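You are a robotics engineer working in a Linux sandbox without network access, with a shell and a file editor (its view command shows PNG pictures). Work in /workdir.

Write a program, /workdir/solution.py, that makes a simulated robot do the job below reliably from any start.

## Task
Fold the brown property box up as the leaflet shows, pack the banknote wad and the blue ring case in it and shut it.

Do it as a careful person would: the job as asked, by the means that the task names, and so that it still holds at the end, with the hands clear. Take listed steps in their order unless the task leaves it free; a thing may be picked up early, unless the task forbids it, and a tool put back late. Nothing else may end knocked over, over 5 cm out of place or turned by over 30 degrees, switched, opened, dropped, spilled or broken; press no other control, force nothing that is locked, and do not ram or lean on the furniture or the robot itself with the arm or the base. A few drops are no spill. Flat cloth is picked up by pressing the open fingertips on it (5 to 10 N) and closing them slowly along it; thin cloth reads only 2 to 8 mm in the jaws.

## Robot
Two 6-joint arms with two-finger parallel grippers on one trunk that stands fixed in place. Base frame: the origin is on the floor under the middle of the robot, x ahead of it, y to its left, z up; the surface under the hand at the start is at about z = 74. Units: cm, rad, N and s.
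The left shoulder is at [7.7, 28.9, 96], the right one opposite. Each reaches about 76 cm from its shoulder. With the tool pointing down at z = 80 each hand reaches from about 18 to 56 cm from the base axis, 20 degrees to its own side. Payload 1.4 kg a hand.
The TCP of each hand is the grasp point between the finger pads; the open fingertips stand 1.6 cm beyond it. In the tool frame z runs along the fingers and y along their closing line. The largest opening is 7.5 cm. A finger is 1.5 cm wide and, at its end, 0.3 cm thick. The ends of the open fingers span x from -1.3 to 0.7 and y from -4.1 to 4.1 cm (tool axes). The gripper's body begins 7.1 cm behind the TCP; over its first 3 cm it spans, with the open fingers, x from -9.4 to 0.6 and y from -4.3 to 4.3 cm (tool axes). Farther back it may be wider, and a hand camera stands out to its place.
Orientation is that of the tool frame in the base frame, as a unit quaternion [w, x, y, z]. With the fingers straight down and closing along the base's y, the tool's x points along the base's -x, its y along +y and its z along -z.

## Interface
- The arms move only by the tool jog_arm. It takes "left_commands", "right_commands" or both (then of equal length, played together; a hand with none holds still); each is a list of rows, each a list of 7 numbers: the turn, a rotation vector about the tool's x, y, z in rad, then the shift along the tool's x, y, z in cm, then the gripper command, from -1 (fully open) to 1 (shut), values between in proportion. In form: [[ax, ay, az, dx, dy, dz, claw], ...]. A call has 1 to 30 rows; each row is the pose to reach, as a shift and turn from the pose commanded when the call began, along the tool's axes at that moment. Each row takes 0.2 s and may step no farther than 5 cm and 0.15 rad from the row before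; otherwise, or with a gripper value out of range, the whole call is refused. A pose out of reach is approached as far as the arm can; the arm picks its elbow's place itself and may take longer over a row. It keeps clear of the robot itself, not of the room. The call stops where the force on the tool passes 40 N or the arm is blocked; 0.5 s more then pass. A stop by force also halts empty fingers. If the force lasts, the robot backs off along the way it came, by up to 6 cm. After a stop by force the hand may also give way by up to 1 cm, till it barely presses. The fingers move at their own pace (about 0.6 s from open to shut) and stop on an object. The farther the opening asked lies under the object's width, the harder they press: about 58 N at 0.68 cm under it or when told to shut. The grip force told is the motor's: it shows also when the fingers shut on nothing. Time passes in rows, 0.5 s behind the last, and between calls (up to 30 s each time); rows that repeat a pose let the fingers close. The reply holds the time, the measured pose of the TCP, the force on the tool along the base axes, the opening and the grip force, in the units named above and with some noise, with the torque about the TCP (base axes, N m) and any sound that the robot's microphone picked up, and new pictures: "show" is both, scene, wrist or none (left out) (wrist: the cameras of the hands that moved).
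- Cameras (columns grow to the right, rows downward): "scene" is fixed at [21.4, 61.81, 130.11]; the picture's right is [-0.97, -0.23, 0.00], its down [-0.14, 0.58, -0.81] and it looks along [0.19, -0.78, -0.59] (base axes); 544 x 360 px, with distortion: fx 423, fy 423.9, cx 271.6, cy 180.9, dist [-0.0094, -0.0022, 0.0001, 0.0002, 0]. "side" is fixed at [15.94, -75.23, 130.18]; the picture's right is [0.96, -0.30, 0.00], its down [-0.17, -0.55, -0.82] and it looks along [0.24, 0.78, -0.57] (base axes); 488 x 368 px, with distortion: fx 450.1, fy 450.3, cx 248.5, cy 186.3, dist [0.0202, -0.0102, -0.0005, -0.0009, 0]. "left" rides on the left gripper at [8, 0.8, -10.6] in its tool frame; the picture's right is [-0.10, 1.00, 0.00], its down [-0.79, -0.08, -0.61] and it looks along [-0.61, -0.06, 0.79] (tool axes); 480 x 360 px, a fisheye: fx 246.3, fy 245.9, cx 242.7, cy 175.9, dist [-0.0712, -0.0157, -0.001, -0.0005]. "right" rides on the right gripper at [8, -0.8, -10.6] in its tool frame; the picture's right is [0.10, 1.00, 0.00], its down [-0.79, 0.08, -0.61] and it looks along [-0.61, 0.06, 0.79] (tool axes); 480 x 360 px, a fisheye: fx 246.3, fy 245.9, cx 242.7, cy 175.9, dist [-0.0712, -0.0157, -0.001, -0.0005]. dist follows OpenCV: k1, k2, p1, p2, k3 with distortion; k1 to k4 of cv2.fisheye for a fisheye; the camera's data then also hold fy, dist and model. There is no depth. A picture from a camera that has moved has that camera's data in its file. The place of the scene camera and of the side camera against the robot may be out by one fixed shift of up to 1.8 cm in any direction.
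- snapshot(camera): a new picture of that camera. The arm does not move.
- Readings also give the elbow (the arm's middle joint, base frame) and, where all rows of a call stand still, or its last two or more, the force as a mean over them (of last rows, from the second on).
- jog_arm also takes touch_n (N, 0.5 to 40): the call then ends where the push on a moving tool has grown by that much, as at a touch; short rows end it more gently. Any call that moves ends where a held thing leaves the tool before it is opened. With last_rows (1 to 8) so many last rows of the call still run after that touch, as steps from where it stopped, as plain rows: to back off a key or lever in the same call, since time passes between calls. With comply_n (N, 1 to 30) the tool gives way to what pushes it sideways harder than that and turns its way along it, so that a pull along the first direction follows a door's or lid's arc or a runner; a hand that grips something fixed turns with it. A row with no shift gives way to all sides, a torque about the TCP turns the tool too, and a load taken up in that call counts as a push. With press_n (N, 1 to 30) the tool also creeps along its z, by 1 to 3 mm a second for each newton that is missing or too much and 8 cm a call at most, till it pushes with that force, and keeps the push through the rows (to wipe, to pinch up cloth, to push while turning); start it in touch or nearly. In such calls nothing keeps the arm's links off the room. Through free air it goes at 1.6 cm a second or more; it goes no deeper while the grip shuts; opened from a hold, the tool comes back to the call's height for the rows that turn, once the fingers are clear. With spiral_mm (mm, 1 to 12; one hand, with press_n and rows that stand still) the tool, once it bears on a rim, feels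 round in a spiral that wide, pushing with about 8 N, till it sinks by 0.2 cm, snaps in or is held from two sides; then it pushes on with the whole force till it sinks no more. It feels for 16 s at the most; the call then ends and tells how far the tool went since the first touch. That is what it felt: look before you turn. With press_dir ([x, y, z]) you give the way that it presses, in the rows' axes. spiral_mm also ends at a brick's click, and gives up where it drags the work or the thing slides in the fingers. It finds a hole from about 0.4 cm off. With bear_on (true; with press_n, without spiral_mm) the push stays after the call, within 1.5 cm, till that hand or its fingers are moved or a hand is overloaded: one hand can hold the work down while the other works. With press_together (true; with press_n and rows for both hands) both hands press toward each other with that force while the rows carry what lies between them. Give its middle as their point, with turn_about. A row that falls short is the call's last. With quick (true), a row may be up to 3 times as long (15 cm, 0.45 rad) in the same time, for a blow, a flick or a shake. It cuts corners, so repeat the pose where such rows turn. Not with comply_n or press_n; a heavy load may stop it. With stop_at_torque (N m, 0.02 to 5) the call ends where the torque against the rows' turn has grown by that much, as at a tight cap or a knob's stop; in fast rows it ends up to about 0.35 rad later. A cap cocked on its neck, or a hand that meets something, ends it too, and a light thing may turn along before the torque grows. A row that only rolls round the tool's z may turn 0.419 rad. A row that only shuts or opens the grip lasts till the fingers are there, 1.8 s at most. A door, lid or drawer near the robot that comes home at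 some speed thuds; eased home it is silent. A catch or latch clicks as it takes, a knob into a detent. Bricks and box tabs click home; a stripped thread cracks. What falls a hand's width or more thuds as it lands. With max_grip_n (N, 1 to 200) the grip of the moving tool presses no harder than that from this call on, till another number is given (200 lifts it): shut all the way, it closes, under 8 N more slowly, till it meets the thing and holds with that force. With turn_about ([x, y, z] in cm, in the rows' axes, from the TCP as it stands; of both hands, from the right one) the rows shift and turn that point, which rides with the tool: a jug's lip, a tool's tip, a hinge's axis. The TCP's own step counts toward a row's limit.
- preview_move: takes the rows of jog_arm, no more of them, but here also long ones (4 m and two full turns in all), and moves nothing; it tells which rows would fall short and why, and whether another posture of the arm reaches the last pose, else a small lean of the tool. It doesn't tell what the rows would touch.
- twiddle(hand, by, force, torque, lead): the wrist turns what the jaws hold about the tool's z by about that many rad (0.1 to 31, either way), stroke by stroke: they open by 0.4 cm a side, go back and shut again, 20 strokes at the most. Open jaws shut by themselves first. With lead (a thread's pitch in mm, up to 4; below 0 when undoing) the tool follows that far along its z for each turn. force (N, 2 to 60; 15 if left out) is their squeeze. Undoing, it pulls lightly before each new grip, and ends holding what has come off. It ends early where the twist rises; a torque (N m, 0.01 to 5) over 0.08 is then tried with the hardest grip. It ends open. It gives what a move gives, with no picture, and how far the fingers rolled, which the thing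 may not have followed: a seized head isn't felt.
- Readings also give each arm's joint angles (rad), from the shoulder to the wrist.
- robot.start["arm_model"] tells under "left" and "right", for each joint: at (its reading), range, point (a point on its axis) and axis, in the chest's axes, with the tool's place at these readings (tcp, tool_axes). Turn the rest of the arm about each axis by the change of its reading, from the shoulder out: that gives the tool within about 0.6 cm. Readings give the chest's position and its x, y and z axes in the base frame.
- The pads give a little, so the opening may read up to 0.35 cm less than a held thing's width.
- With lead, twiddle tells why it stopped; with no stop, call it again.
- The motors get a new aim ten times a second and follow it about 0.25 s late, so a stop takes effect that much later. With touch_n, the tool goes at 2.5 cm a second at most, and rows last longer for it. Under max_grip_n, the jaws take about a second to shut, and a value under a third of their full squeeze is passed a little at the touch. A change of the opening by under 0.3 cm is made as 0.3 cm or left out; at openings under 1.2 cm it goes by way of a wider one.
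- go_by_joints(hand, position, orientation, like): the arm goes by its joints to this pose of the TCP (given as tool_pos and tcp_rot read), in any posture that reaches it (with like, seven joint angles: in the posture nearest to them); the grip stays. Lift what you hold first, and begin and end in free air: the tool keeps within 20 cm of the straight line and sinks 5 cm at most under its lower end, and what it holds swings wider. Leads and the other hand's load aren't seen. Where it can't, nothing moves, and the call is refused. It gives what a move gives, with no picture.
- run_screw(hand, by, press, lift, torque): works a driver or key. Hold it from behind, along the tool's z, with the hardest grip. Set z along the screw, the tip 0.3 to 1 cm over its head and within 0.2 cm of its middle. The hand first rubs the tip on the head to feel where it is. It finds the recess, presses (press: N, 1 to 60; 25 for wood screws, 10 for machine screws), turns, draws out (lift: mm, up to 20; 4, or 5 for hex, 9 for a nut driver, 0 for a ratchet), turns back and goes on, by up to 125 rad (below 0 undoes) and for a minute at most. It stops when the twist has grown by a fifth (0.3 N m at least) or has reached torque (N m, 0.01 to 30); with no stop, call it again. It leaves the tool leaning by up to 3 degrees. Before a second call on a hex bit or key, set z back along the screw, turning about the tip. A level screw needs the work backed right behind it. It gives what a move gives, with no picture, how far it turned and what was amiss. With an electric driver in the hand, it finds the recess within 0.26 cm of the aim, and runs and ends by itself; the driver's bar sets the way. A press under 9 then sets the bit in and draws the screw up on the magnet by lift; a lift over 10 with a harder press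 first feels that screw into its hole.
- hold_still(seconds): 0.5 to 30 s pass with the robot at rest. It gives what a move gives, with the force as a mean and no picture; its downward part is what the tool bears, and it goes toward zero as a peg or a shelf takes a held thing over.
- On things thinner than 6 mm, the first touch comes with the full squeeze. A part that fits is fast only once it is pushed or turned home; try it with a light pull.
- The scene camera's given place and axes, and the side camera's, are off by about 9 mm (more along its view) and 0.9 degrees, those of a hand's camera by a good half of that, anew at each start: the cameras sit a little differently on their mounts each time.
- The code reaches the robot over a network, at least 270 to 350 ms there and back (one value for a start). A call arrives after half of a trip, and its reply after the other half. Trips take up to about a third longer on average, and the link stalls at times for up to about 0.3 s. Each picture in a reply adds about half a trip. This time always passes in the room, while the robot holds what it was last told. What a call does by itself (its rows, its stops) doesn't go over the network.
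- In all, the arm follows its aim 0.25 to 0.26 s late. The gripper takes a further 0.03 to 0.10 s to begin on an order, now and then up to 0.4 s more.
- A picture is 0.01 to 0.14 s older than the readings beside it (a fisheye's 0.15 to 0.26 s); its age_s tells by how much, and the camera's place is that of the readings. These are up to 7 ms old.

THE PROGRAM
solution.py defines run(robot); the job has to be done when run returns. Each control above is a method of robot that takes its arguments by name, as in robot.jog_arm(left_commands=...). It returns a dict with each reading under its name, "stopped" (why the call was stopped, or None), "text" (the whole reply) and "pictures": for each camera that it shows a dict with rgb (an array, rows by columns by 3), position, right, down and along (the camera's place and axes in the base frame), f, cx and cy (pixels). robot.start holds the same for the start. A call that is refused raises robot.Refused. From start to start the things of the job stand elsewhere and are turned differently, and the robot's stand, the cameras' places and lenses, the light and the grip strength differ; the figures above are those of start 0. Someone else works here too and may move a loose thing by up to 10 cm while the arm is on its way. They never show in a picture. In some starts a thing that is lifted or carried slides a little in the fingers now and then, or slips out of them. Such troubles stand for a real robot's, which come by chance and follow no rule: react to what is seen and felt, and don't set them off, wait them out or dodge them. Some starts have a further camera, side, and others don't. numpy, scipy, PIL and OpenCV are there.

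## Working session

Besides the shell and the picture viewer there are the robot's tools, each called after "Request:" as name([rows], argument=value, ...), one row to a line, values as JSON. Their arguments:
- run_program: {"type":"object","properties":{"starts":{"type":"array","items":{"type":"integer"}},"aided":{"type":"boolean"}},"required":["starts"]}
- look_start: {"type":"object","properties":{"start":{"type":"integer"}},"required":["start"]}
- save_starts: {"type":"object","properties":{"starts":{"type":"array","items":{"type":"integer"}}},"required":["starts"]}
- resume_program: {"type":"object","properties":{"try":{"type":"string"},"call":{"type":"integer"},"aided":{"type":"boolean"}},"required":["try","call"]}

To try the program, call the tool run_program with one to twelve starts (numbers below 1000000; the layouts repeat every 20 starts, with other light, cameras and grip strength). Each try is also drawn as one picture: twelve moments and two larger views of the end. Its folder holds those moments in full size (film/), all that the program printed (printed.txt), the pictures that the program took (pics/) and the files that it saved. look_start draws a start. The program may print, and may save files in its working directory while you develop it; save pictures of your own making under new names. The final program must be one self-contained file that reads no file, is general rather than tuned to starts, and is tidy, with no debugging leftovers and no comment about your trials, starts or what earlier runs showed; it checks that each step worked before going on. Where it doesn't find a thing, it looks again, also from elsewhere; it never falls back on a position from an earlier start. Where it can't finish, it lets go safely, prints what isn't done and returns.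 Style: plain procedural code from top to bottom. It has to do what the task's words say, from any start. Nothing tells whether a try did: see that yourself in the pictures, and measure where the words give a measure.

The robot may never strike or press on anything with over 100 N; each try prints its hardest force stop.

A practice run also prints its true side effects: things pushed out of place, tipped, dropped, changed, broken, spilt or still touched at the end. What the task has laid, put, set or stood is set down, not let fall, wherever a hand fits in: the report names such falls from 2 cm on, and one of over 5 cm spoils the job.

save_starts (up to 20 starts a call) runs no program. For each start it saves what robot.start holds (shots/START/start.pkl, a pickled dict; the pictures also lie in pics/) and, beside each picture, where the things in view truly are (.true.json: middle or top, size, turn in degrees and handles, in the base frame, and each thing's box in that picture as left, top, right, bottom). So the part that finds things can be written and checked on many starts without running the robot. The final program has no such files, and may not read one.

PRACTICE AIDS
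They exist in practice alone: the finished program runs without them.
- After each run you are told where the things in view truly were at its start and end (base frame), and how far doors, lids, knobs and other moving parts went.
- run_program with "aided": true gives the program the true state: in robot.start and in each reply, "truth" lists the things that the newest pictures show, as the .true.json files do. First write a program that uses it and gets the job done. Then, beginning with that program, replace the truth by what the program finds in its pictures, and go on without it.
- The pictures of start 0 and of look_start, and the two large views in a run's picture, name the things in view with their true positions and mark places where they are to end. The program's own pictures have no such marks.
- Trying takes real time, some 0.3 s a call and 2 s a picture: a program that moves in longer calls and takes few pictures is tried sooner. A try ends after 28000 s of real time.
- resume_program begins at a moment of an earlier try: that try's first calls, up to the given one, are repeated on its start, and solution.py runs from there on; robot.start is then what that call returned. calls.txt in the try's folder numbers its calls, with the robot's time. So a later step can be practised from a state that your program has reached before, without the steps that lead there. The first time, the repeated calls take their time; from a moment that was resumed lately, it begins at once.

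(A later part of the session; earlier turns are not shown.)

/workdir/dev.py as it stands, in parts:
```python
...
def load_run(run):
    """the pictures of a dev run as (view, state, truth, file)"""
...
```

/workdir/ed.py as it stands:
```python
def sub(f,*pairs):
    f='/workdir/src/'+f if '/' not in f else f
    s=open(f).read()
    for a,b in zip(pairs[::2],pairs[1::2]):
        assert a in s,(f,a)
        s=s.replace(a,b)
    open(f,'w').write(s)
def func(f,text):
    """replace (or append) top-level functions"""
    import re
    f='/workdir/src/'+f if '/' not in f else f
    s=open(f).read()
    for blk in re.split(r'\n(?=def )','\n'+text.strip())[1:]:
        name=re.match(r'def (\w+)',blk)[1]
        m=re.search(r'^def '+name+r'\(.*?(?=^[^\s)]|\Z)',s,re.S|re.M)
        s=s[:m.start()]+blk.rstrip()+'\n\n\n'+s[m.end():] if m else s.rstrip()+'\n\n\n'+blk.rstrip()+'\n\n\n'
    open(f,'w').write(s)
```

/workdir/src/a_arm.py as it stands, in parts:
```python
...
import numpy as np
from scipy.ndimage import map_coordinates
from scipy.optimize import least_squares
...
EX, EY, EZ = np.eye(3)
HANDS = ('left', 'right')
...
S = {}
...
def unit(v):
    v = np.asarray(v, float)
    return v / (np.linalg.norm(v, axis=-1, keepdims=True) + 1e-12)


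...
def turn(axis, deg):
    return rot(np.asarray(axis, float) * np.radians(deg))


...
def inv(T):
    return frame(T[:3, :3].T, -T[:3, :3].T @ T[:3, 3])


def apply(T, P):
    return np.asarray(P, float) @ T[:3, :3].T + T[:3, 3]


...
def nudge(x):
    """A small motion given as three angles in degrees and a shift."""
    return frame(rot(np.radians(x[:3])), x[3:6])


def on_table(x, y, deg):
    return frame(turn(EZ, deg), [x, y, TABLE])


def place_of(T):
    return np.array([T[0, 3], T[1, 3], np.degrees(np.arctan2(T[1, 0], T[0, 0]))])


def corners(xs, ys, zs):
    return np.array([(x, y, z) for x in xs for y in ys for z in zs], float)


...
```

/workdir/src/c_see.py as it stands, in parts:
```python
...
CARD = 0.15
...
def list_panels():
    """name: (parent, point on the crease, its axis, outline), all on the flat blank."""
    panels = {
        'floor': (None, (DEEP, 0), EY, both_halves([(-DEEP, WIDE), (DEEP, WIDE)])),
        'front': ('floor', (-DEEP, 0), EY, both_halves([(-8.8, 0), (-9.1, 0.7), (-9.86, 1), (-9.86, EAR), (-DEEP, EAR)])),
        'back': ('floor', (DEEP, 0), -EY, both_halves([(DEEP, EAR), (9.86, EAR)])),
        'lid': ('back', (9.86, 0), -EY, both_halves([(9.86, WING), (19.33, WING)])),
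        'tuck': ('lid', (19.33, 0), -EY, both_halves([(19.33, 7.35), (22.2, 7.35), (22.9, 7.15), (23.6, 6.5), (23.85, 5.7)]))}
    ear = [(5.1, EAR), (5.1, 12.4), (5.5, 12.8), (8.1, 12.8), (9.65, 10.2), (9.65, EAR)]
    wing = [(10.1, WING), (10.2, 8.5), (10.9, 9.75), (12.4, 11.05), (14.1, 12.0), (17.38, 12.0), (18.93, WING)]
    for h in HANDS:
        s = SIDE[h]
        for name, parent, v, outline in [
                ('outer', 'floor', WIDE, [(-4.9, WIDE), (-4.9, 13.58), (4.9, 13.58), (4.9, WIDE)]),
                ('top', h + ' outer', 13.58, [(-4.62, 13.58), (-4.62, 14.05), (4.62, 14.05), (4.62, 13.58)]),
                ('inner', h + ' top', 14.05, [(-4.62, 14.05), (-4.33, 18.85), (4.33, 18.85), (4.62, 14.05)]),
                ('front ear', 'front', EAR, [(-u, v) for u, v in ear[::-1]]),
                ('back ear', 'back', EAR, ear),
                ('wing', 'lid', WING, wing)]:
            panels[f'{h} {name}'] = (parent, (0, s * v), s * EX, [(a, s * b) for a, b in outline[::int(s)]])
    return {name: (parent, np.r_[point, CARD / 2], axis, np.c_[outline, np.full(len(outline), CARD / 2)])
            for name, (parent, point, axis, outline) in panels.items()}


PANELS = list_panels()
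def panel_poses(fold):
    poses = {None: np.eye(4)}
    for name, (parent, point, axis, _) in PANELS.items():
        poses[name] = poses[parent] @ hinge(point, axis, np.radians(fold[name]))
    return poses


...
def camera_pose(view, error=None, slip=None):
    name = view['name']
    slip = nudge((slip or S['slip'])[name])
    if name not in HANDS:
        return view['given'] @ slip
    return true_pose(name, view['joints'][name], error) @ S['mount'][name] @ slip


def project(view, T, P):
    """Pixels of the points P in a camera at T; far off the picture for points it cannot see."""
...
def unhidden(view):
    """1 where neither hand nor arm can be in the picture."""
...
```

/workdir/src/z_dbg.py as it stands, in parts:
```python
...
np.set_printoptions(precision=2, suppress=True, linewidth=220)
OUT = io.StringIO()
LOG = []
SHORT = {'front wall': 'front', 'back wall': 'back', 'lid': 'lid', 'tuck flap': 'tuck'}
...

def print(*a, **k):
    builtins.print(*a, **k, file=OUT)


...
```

View /workdir/m.png

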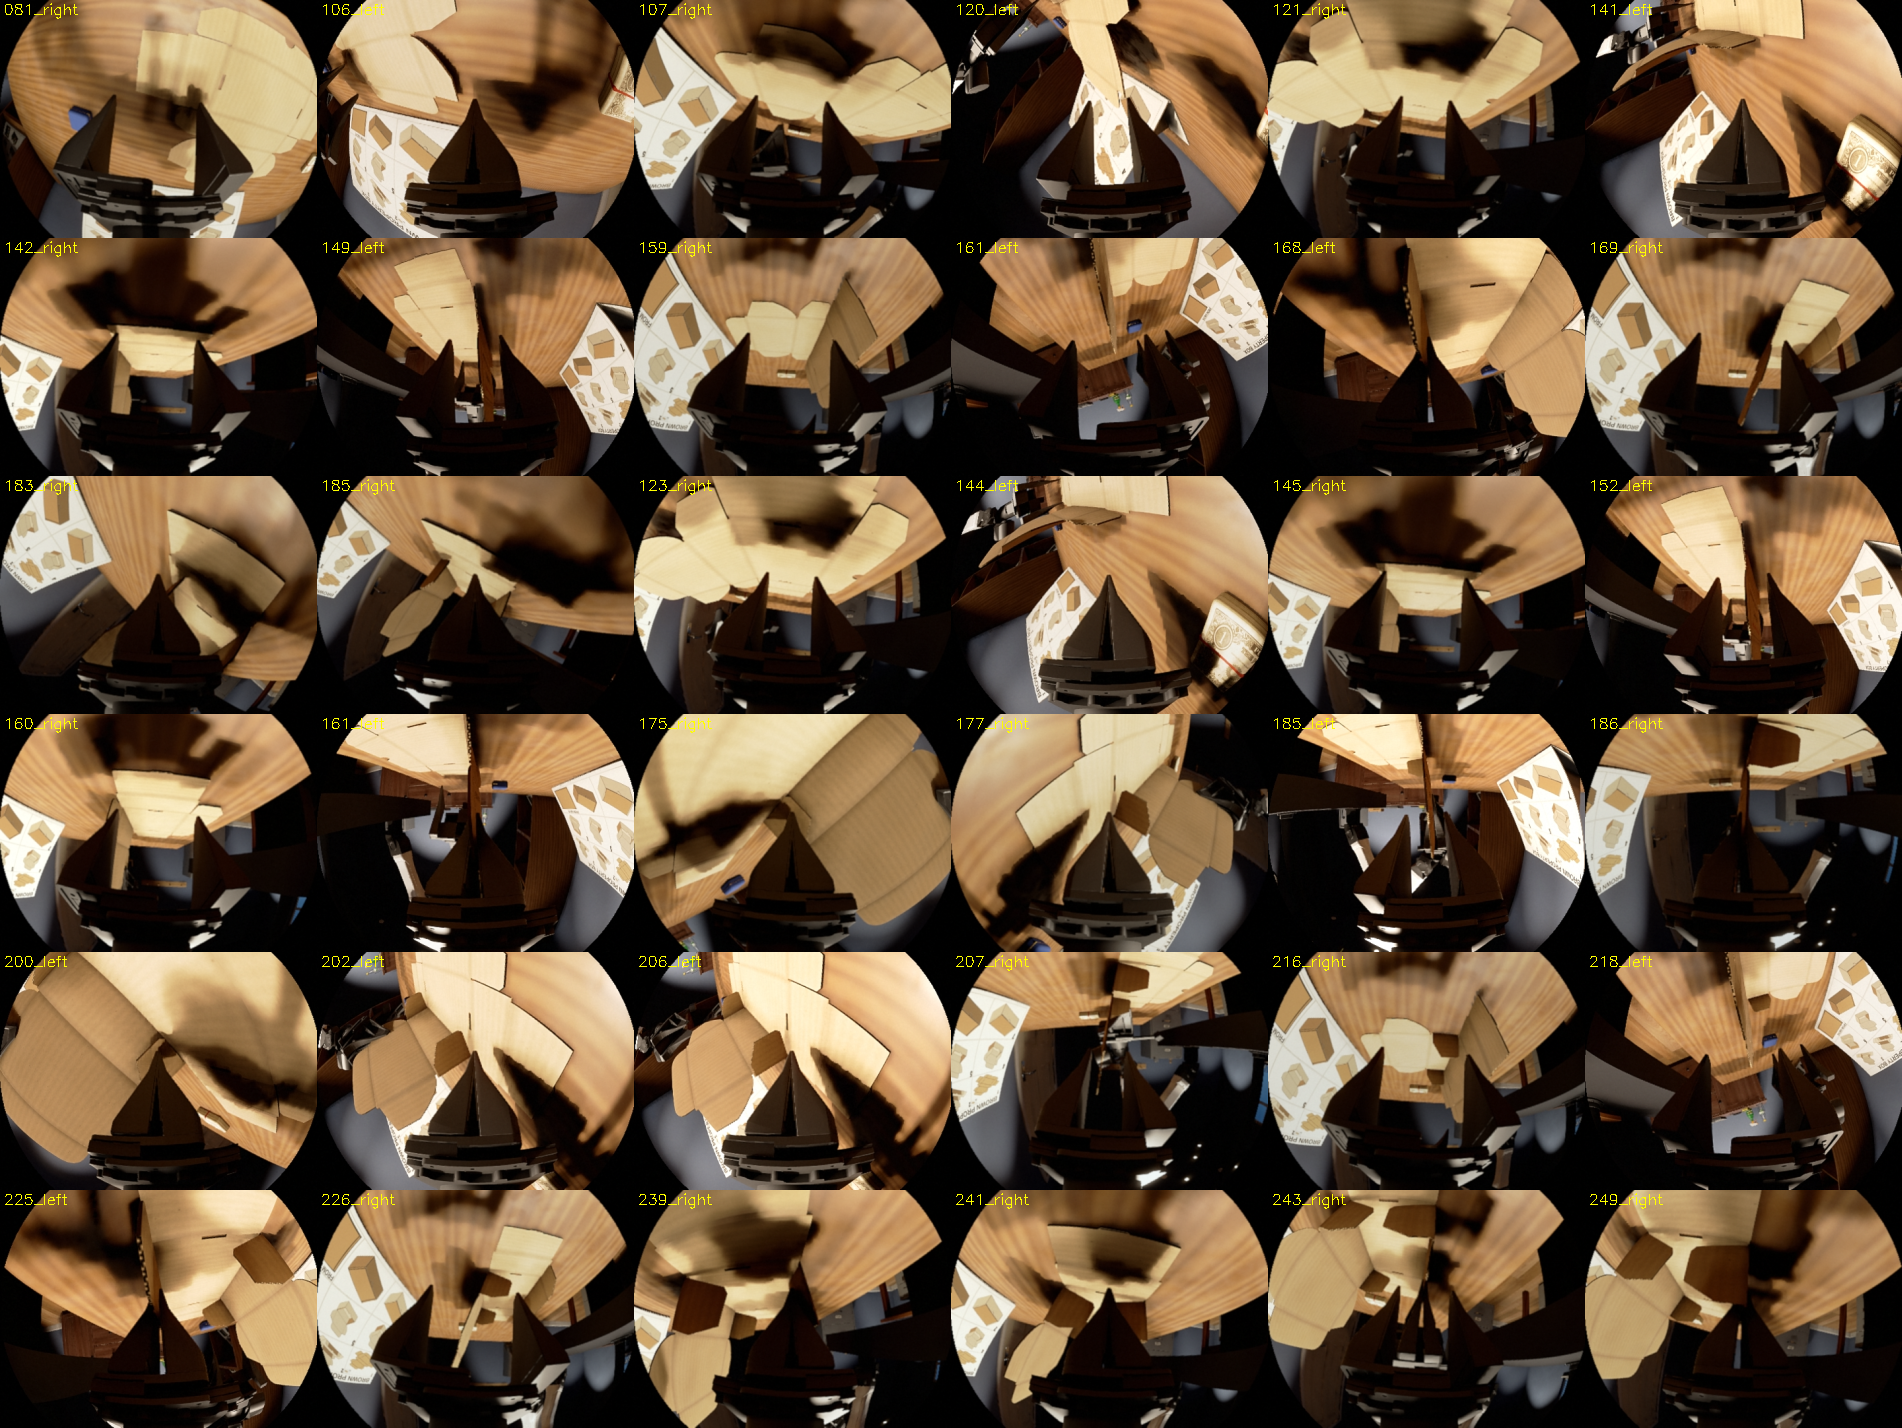

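```bash
cd /workdir && cat > src/c_track.py <<'E'
# ---------------------------------------------------------------- fitting things to the edges in pictures

BINS = 8  # directions of edges that are told apart


def make_shape(outlines, build):
    """A thing of flat faces. Its edge points are weights of its corners, which build(angles) gives."""
    flat = np.vstack(outlines)
    eye = np.eye(len(flat))
    faces = np.split(np.arange(len(flat)), np.cumsum([len(outline) for outline in outlines])[:-1])
    rows = [(eye[a] + (i + 0.5) / count * (eye[b] - eye[a]), eye[b] - eye[a], k)
            for k, face in enumerate(faces) for a, b in zip(face, np.roll(face, -1))
            for count in [int(np.linalg.norm(flat[b] - flat[a]) / 0.5)] for i in range(count)]
    points, ways, owners = map(np.array, zip(*rows))
    return dict(build=build, faces=faces, points=points, ways=ways, owners=owners, seams=np.zeros(len(rows), bool))


def box_corners(angles):
    poses = panel_poses(dict(zip(PANELS, angles)))
    return np.vstack([apply(poses[name], panel[3]) for name, panel in PANELS.items()])


def box_shape():
    """Each crease is kept once, as a seam of the panel that turns about it."""
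    panels = list(PANELS.values())
    shape = make_shape([panel[3] for panel in panels], box_corners)
    flat = box_corners(np.zeros(len(panels)))
    keep = np.ones(len(shape['owners']), bool)
    for i, (point, way) in enumerate(zip(shape['points'] @ flat, unit(shape['ways'] @ flat))):
        beside = (point + 0.1 * np.cross(EZ, way))[:2]
        for k, panel in enumerate(panels):
            if cv2.pointPolygonTest(panel[3][:, :2].astype(np.float32), tuple(beside), False) > 0:
                shape['seams'][i], keep[i] = True, k < shape['owners'][i]
    hulls = [face[cv2.convexHull(flat[face, :2].astype(np.float32), returnPoints=False)[:, 0]] for face in shape['faces']]
    return dict(shape, faces=hulls, **{key: shape[key][keep] for key in ('points', 'ways', 'owners', 'seams')})


def block_shape(length, width, height):
    block = corners((-length / 2, length / 2), (-width / 2, width / 2), (0, height))
    outlines = [block[face] for face in ([1, 3, 7, 5], [0, 1, 3, 2], [4, 5, 7, 6], [0, 1, 5, 4], [2, 3, 7, 6])]
    return make_shape(outlines, lambda angles: np.vstack(outlines))


BOX = box_shape()


def trace_edges(view):
    """Adds to a view, for each direction, the nearest edge to every pixel and a reward for lying close to it."""
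    shades = np.log(view['rgb'] + 25)
    slopes = np.array([cv2.Sobel(shades, cv2.CV_32F, *order) for order in ((1, 0), (0, 1))]) * 1000 / 8
    dx, dy = np.take_along_axis(slopes, np.hypot(*slopes).argmax(-1)[None, ..., None], -1)[..., 0]
    free = unhidden(view)
    edges = cv2.Canny(dx.astype(np.int16), dy.astype(np.int16), 22, 40, L2gradient=True) * free > 0
    direction = np.arctan2(dx, -dy)
    reach = 4.0 if view['name'] in HANDS else 2.0
    rewards, nearest = [], []
    for k in range(BINS):
        distance, index = distance_transform_edt(~edges | (np.abs(np.sin(direction - k * np.pi / BINS)) > 0.33), return_indices=True)
        close = np.exp(-0.5 * (distance / reach) ** 2).astype(np.float32)
        rewards.append((close - 0.8 * cv2.blur(close, (41, 41)) - 0.15) * free)
        nearest.append(index[::-1].transpose(1, 2, 0))
    return dict(view, free=free, rewards=np.array(rewards), nearest=np.array(nearest), pose=camera_pose(view))


def cells(view, pixels):
    """Rows and columns of pixels, and whether they lie on the picture."""
    rounded = pixels.round().astype(int)
    kept = np.clip(rounded, 0, np.array(view['free'].shape[::-1]) - 1)
    return kept[..., 1], kept[..., 0], (kept == rounded).all(-1)


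def placed(shape, state):
    """A thing's corners. Its state is x, y and turn on the table, then its angles."""
    return apply(on_table(*state[:3]), shape['build'](state[3:]))


def sight(view, T, shape, state):
    """The edge points that a camera at T sees: their numbers, pixels, normals and direction bins."""
    rays = placed(shape, state) - T[:3, 3]
    points = shape['points'] @ rays
    seen = ~shape['seams'] | (np.abs(state.take(3 + shape['owners'], mode='clip')) > 40)
    for face in shape['faces']:
        sides = np.cross(rays[face], rays[np.roll(face, -1)])
        normal = unit(sides.sum(0))
        facing = np.sign(rays[face[0]] @ normal)
        seen &= (facing * points @ sides.T < 0).any(1) | (facing * (points - rays[face[0]]) @ normal < 0.12)
    pixels = project(view, T, points + T[:3, 3])
    rows, columns, inside = cells(view, pixels)
    seen = np.flatnonzero(seen & inside & (view['free'][rows, columns] > 0) & (unit(points) @ T[:3, 2] > 0.5))
    along = unit(project(view, T, points[seen] + T[:3, 3] + 0.001 * shape['ways'][seen] @ rays) - pixels[seen])
    bins = np.round(np.arctan2(along[:, 1], along[:, 0]) * BINS / np.pi).astype(int) % BINS
    return seen, pixels[seen], along[:, ::-1] * [1, -1], bins


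def rewards(views, shape, state, shifts):
    """How well a thing lies on the edges of the views, for each shift of it."""
    total = np.zeros(len(shifts))
    for view in views:
        seen, _, _, bins = sight(view, view['pose'], shape, state)
        points = shape['points'][seen] @ placed(shape, state)
        rows, columns, inside = cells(view, project(view, view['pose'], points + shifts[:, None]))
        total += (view['rewards'][bins, rows, columns] * inside).sum(1)
    return total


def search(views, shape, guess, doubt):
    """Tries places round the guess, and each doubtful angle in turn."""
    state = guess.copy()

    def steps(i, step):
        count = int(min(90, 2.5 * doubt[i]) / step)
        return step * np.arange(-count, count + 1)
    shifts = corners(steps(0, 0.4), steps(1, 0.4), (0,))
    doubtful = 3 + np.flatnonzero(doubt[3:] > 4)
    for i in [2, *doubtful] * (2 if len(doubtful) else 1):
        tries = []
        for change in steps(i, 2.5 if shape is BOX else 7.5):
            trial = np.r_[guess[:2], state[2:]] if i == 2 else state.copy()
            trial[i] = guess[i] + change
            moves = shifts if i == 2 else np.zeros((1, 3))
            scores = rewards(views, shape, trial, moves) - (change / doubt[i]) ** 2 - ((moves / doubt[0]) ** 2).sum(1)
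            trial[:2] += moves[scores.argmax(), :2]
            tries.append((scores.max(), trial))
        state = max(tries, key=lambda option: option[0])[1]
    return state


def fit_shape(views, shape, guess, doubt):
    """The state that fits the views best, how sure each part of it is, and the share of edges found."""
    count = len(guess)
    x = np.r_[search(views, shape, guess, doubt), np.zeros(6 * len(views))]
    prior = np.r_[guess, np.zeros(6 * len(views))]
    trust = np.diag(np.r_[doubt, ([0.2] * 3 + [0.08] * 3) * len(views)] ** -2.0)

    def cameras(x):
        return [view['pose'] @ nudge(slip) for view, slip in zip(views, x[count:].reshape(-1, 6))]
    for scale in (4, 3, 2, 1.5, 1.5):
        pairs = []
        for view, T in zip(views, cameras(x)):
            seen, pixels, normals, bins = sight(view, T, shape, x[:count])
            rows, columns, _ = cells(view, pixels)
            pairs.append((shape['points'][seen], view['nearest'][bins, rows, columns], normals))

        def offsets(x):
            block = placed(shape, x[:count])
            return np.vstack([project(view, T, points @ block) - edges for view, T, (points, edges, _) in zip(views, cameras(x), pairs)])
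        normals, off = np.vstack([pair[2] for pair in pairs]), offsets(x)
        J = np.array([((offsets(x + 0.01 * e) - off) * normals).sum(1) / 0.01 for e in np.eye(len(x))])
        distance = np.linalg.norm(off, axis=1)
        weighted = J * 0.15 / (1 + (distance / (1.5 * scale)) ** 2) ** 2
        spread = np.linalg.inv(weighted @ J.T + trust)
        x = x - spread @ (weighted @ (off * normals).sum(1) + trust @ (x - prior))
    return x[:count], np.sqrt(np.diag(spread))[:count], (distance < 2.5).sum() / (len(distance) + 10)


E
cat > _e.py <<'E'
from ed import *
sub('a_arm.py',"from scipy.ndimage import map_coordinates","from scipy.ndimage import distance_transform_edt, map_coordinates")
sub('c_see.py',"return {name: (parent, np.r_[point, CARD / 2], axis","return {name: (parent, np.r_[point, CARD], axis")
E
python3 _e.py
cat >> dev.py <<'E'
exec(open('/workdir/src/z_dbg.py').read().split('def print')[0].replace('OUT = io','_OUT = io'))
def groups(run):
    """lists of pictures taken together: (views, state, truth, files)"""
    import glob
    run=sorted(glob.glob(f'/workdir/runs/{run}*'))[-1];out=[];last=None
    for v,st,T,f in load_run(run):
        t=st['now']['t']
        if t!=last: out.append(([],st,{},[]))
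        out[-1][0].append(v);out[-1][2].update(T);out[-1][3].append(f);last=t
    return out
def overlay(view,shape,state,col=(0,255,0),im=None):
    im=np.ascontiguousarray(view['rgb'][...,::-1].astype(np.uint8)) if im is None else im
    for p in sight(view,view['pose'],shape,state)[1]: cv2.circle(im,tuple((p*4).round().astype(int)),4,col,-1,cv2.LINE_AA,2)
    return im
def tile(ims,cols,name='m.png',sc=1):
    H=max(i.shape[0] for i in ims);W=max(i.shape[1] for i in ims);M=np.zeros((-(-len(ims)//cols)*H,cols*W,3),np.uint8)
    for k,i in enumerate(ims): M[k//cols*H:k//cols*H+i.shape[0],k%cols*W:k%cols*W+i.shape[1]]=i
    cv2.imwrite(name,cv2.resize(M,None,fx=sc,fy=sc,interpolation=cv2.INTER_AREA))
E
cat > t.py <<'E'
from dev import *
import time
ims=[]
for run in ('044','051'):
  G=groups(run)
  for i,(vs,st,T,fs) in enumerate(G[:-1]):
    nxt=G[i+1][1]
    S.update(st)
    fold={**nxt['fold'],**{SHORT[n[19:]]:t['now'] for n,t in T.items() if 'moves' in t}}
    true=np.r_[place_of(nxt['box']),[fold[k] for k in PANELS]]
    rng=np.random.default_rng(i)
    doubt=np.r_[0.7,0.7,3,[8 if abs(fold[k])>20 else 1.5 for k in PANELS]];doubt[3]=0.3 if fold['floor']<5 else 8
    guess=true+rng.normal(size=20)*doubt*0.7*(doubt!=1.5)
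    t=time.time();views=[trace_edges(v) for v in vs if v['name'] in HANDS]
    x,sd,q=fit_shape(views,BOX,guess,doubt)
    e=x-true
    print(fs[0][-14:],len(views),'q%.2f'%q,'t%.1f'%(time.time()-t),e[:3],sd[:3],{k:(round(e[3+j]),round(sd[3+j],1)) for j,k in enumerate(PANELS) if abs(e[3+j])>3})
    for v in views: ims.append(overlay(v,BOX,x))
tile(ims[:24],6,sc=0.66)
E
python3 t.py
```

```text
/142_scene.png 2 q0.91 t0.7 [-0.02  0.13 -0.26] [0.08 0.12 0.19] {}
s/152_left.png 1 q0.81 t0.3 [-0.32  0.1  -1.29] [0.15 0.15 0.33] {'back': (-7, np.float64(0.9))}
/158_scene.png 2 q0.90 t0.5 [ 0.16 -0.36 -0.28] [0.08 0.14 0.18] {}
/173_scene.png 1 q0.74 t0.4 [-0.14 -0.06  0.38] [0.14 0.15 0.55] {'back': (-15, np.float64(1.2)), 'right back ear': (6, np.float64(3.7))}
/177_right.png 1 q0.89 t0.3 [-0.14 -0.15  0.41] [0.12 0.1  0.28] {}
/183_scene.png 2 q0.91 t0.7 [0.14 0.03 0.82] [0.08 0.15 0.19] {}
/198_scene.png 1 q0.91 t0.4 [-0.21  0.04 -0.07] [0.12 0.14 0.51] {}
s/202_left.png 1 q0.93 t0.4 [-0.02  0.16  0.21] [0.12 0.1  0.27] {'right back ear': (-9, np.float64(5.8))}
/204_scene.png 2 q0.91 t0.8 [ 0.03  0.13 -0.01] [0.08 0.08 0.18] {}
/214_scene.png 1 q0.89 t0.6 [ 0.08 -0.06  1.77] [0.15 0.16 0.34] {'left back ear': (5, np.float64(4.8)), 'right back ear': (-4, np.float64(3.3))}
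s/218_left.png 1 q0.65 t0.5 [-1.02 -0.69 -3.58] [0.2  0.32 0.4 ] {'back': (-5, np.float64(1.6))}
/223_scene.png 2 q0.91 t1.0 [ 0.14 -0.22  0.16] [0.07 0.09 0.18] {}
/237_scene.png 1 q0.75 t0.6 [-0.08 -0.16  0.47] [0.11 0.12 0.31] {'left back ear': (-11, np.float64(7.7)), 'right front ear': (15, np.float64(3.8))}
/241_right.png 1 q0.82 t0.6 [ 0.04 -0.39  0.38] [0.14 0.11 0.35] {'front': (6, np.float64(1.8)), 'right front ear': (-9, np.float64(6.5)), 'right back ear': (9, np.float64(6.1))}
/243_right.png 1 q0.89 t0.6 [ 0.14  0.12 -0.58] [0.12 0.12 0.34] {}
/247_scene.png 2 q0.92 t1.2 [0.14 0.03 0.29] [0.07 0.08 0.19] {'front': (4, np.float64(0.6)), 'right front ear': (4, np.float64(1.5))}
/261_scene.png 1 q0.84 t0.7 [-0.1   0.2  -0.07] [0.11 0.11 0.3 ] {'front': (6, np.float64(1.6)), 'left front ear': (-5, np.float64(2.7)), 'right back ear': (-8, np.float64(7.4))}
s/265_left.png 1 q0.90 t0.7 [-0.07  0.15 -0.44] [0.14 0.11 0.34] {'left back ear': (-10, np.float64(4.2)), 'right back ear': (4, np.float64(8.0))}Traceback (most recent call last):
  File "/workdir/t.py", line 15, in <module>
    x,sd,q=fit_shape(views,BOX,guess,doubt)
           ~~~~~~~~~^^^^^^^^^^^^^^^^^^^^^^^
  File "<string>", line 916, in fit_shape
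    return _nx.concatenate(arrs, 0, dtype=dtype, casting=casting)
           ~~~~~~~~~~~~~~~^^^^^^^^^^^^^^^^^^^^^^^^^^^^^^^^^^^^^^^
ValueError: need at least one array to concatenate
```

View /workdir/m.png

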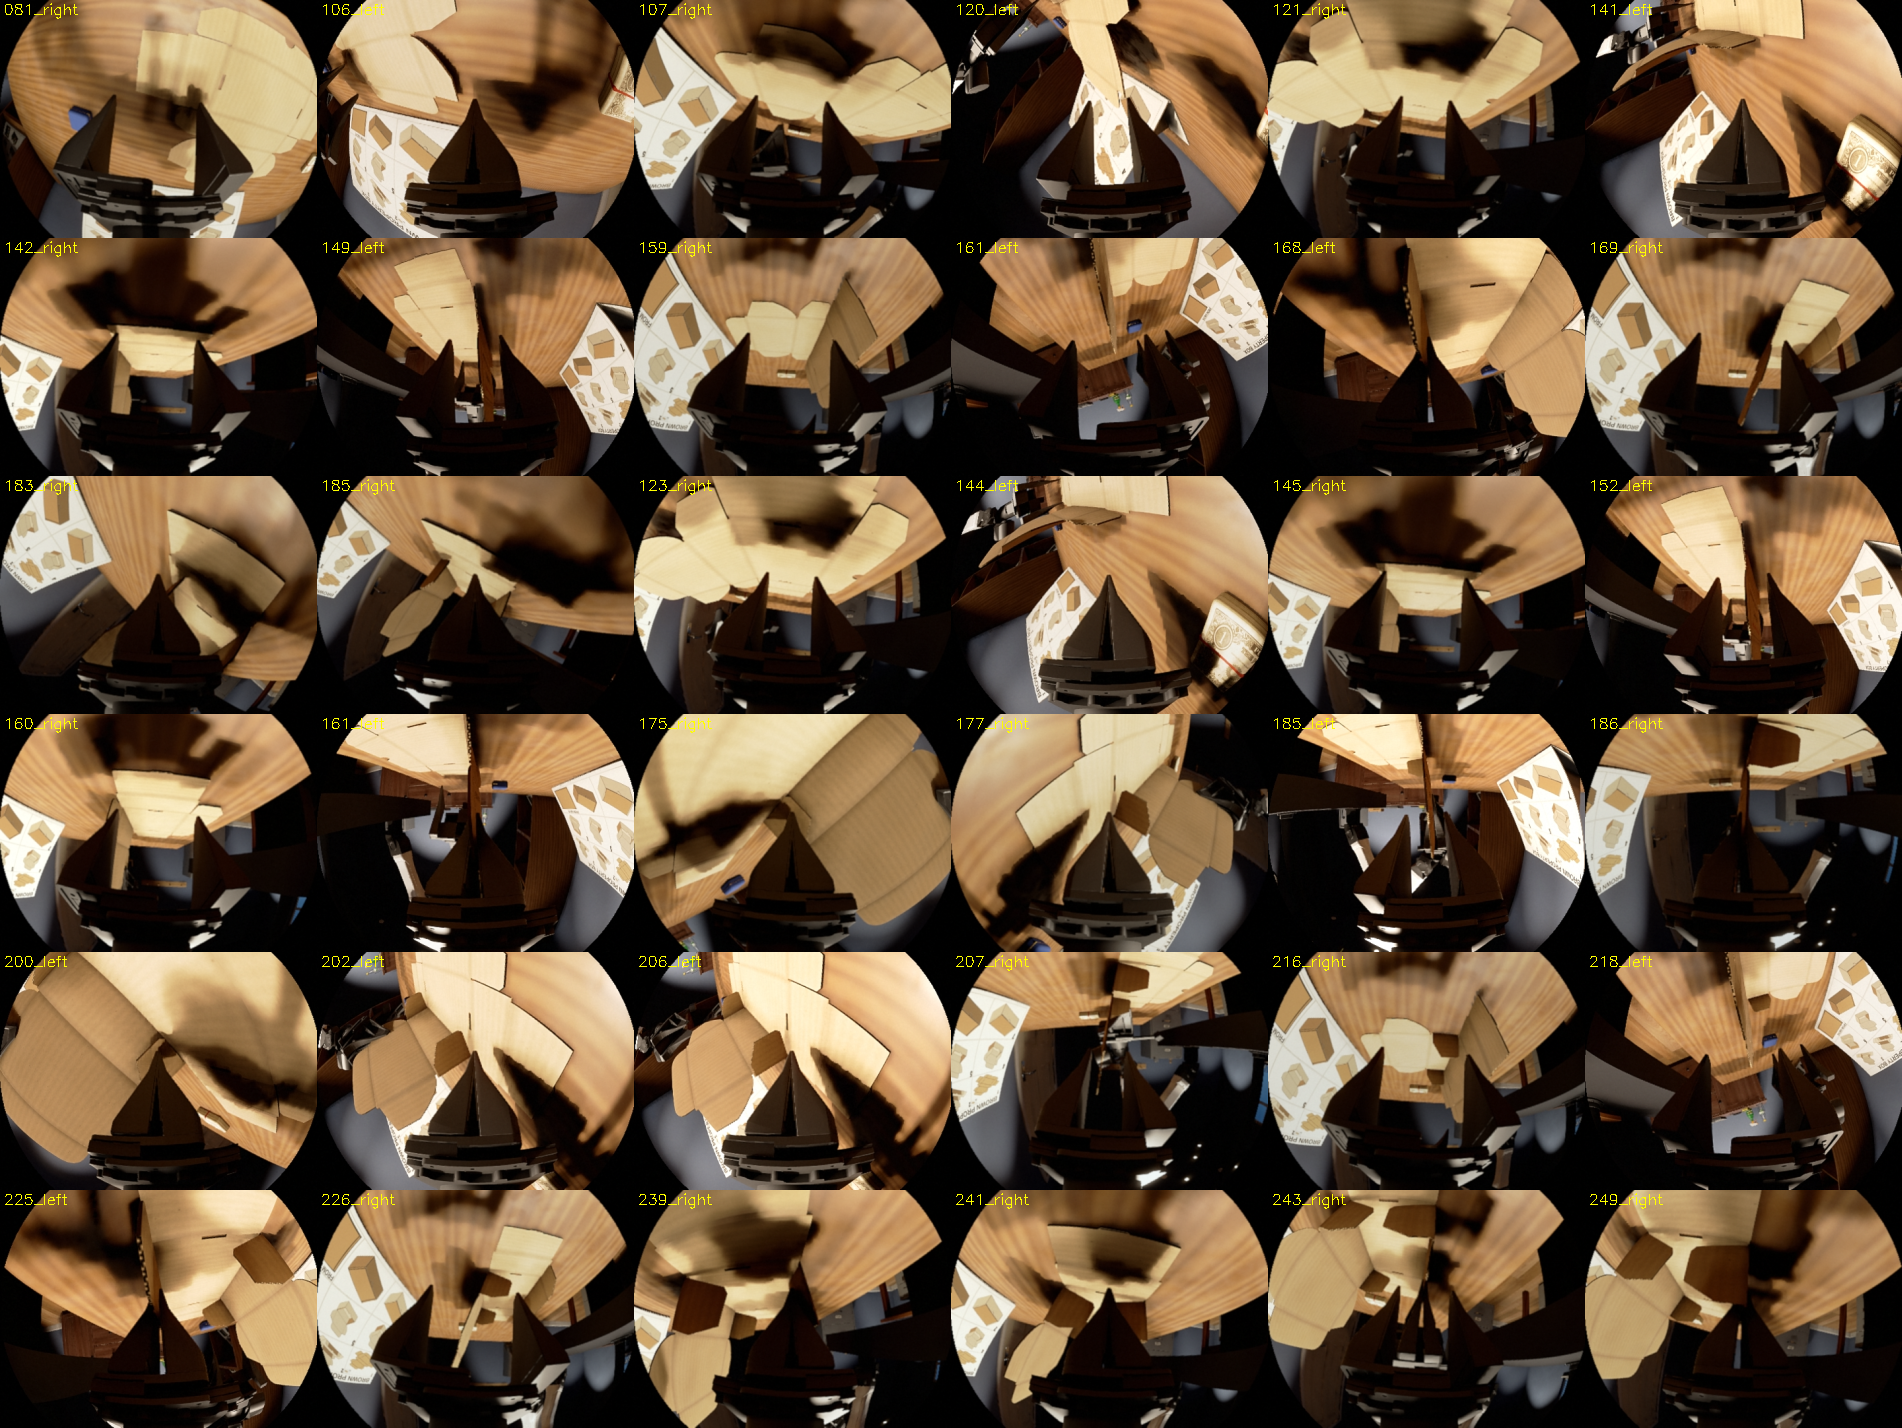

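```bash
cd /workdir && ls && wc -l src/*.py
```

```text
L
_e.py
brief.sh
build.py
cam.py
dev.py
dry.py
dry_stubs.py
ed.py
last.sh
m.png
mont.py
old
pics
runs
shots
solution.py
src
start0
t.py
tr.py
v
  188 src/a_arm.py
  257 src/b_move.py
  324 src/c_see.py
  155 src/c_track.py
  483 src/d_steps.py
    5 src/y_exp.py
  125 src/z_dbg.py
 1537 total
```

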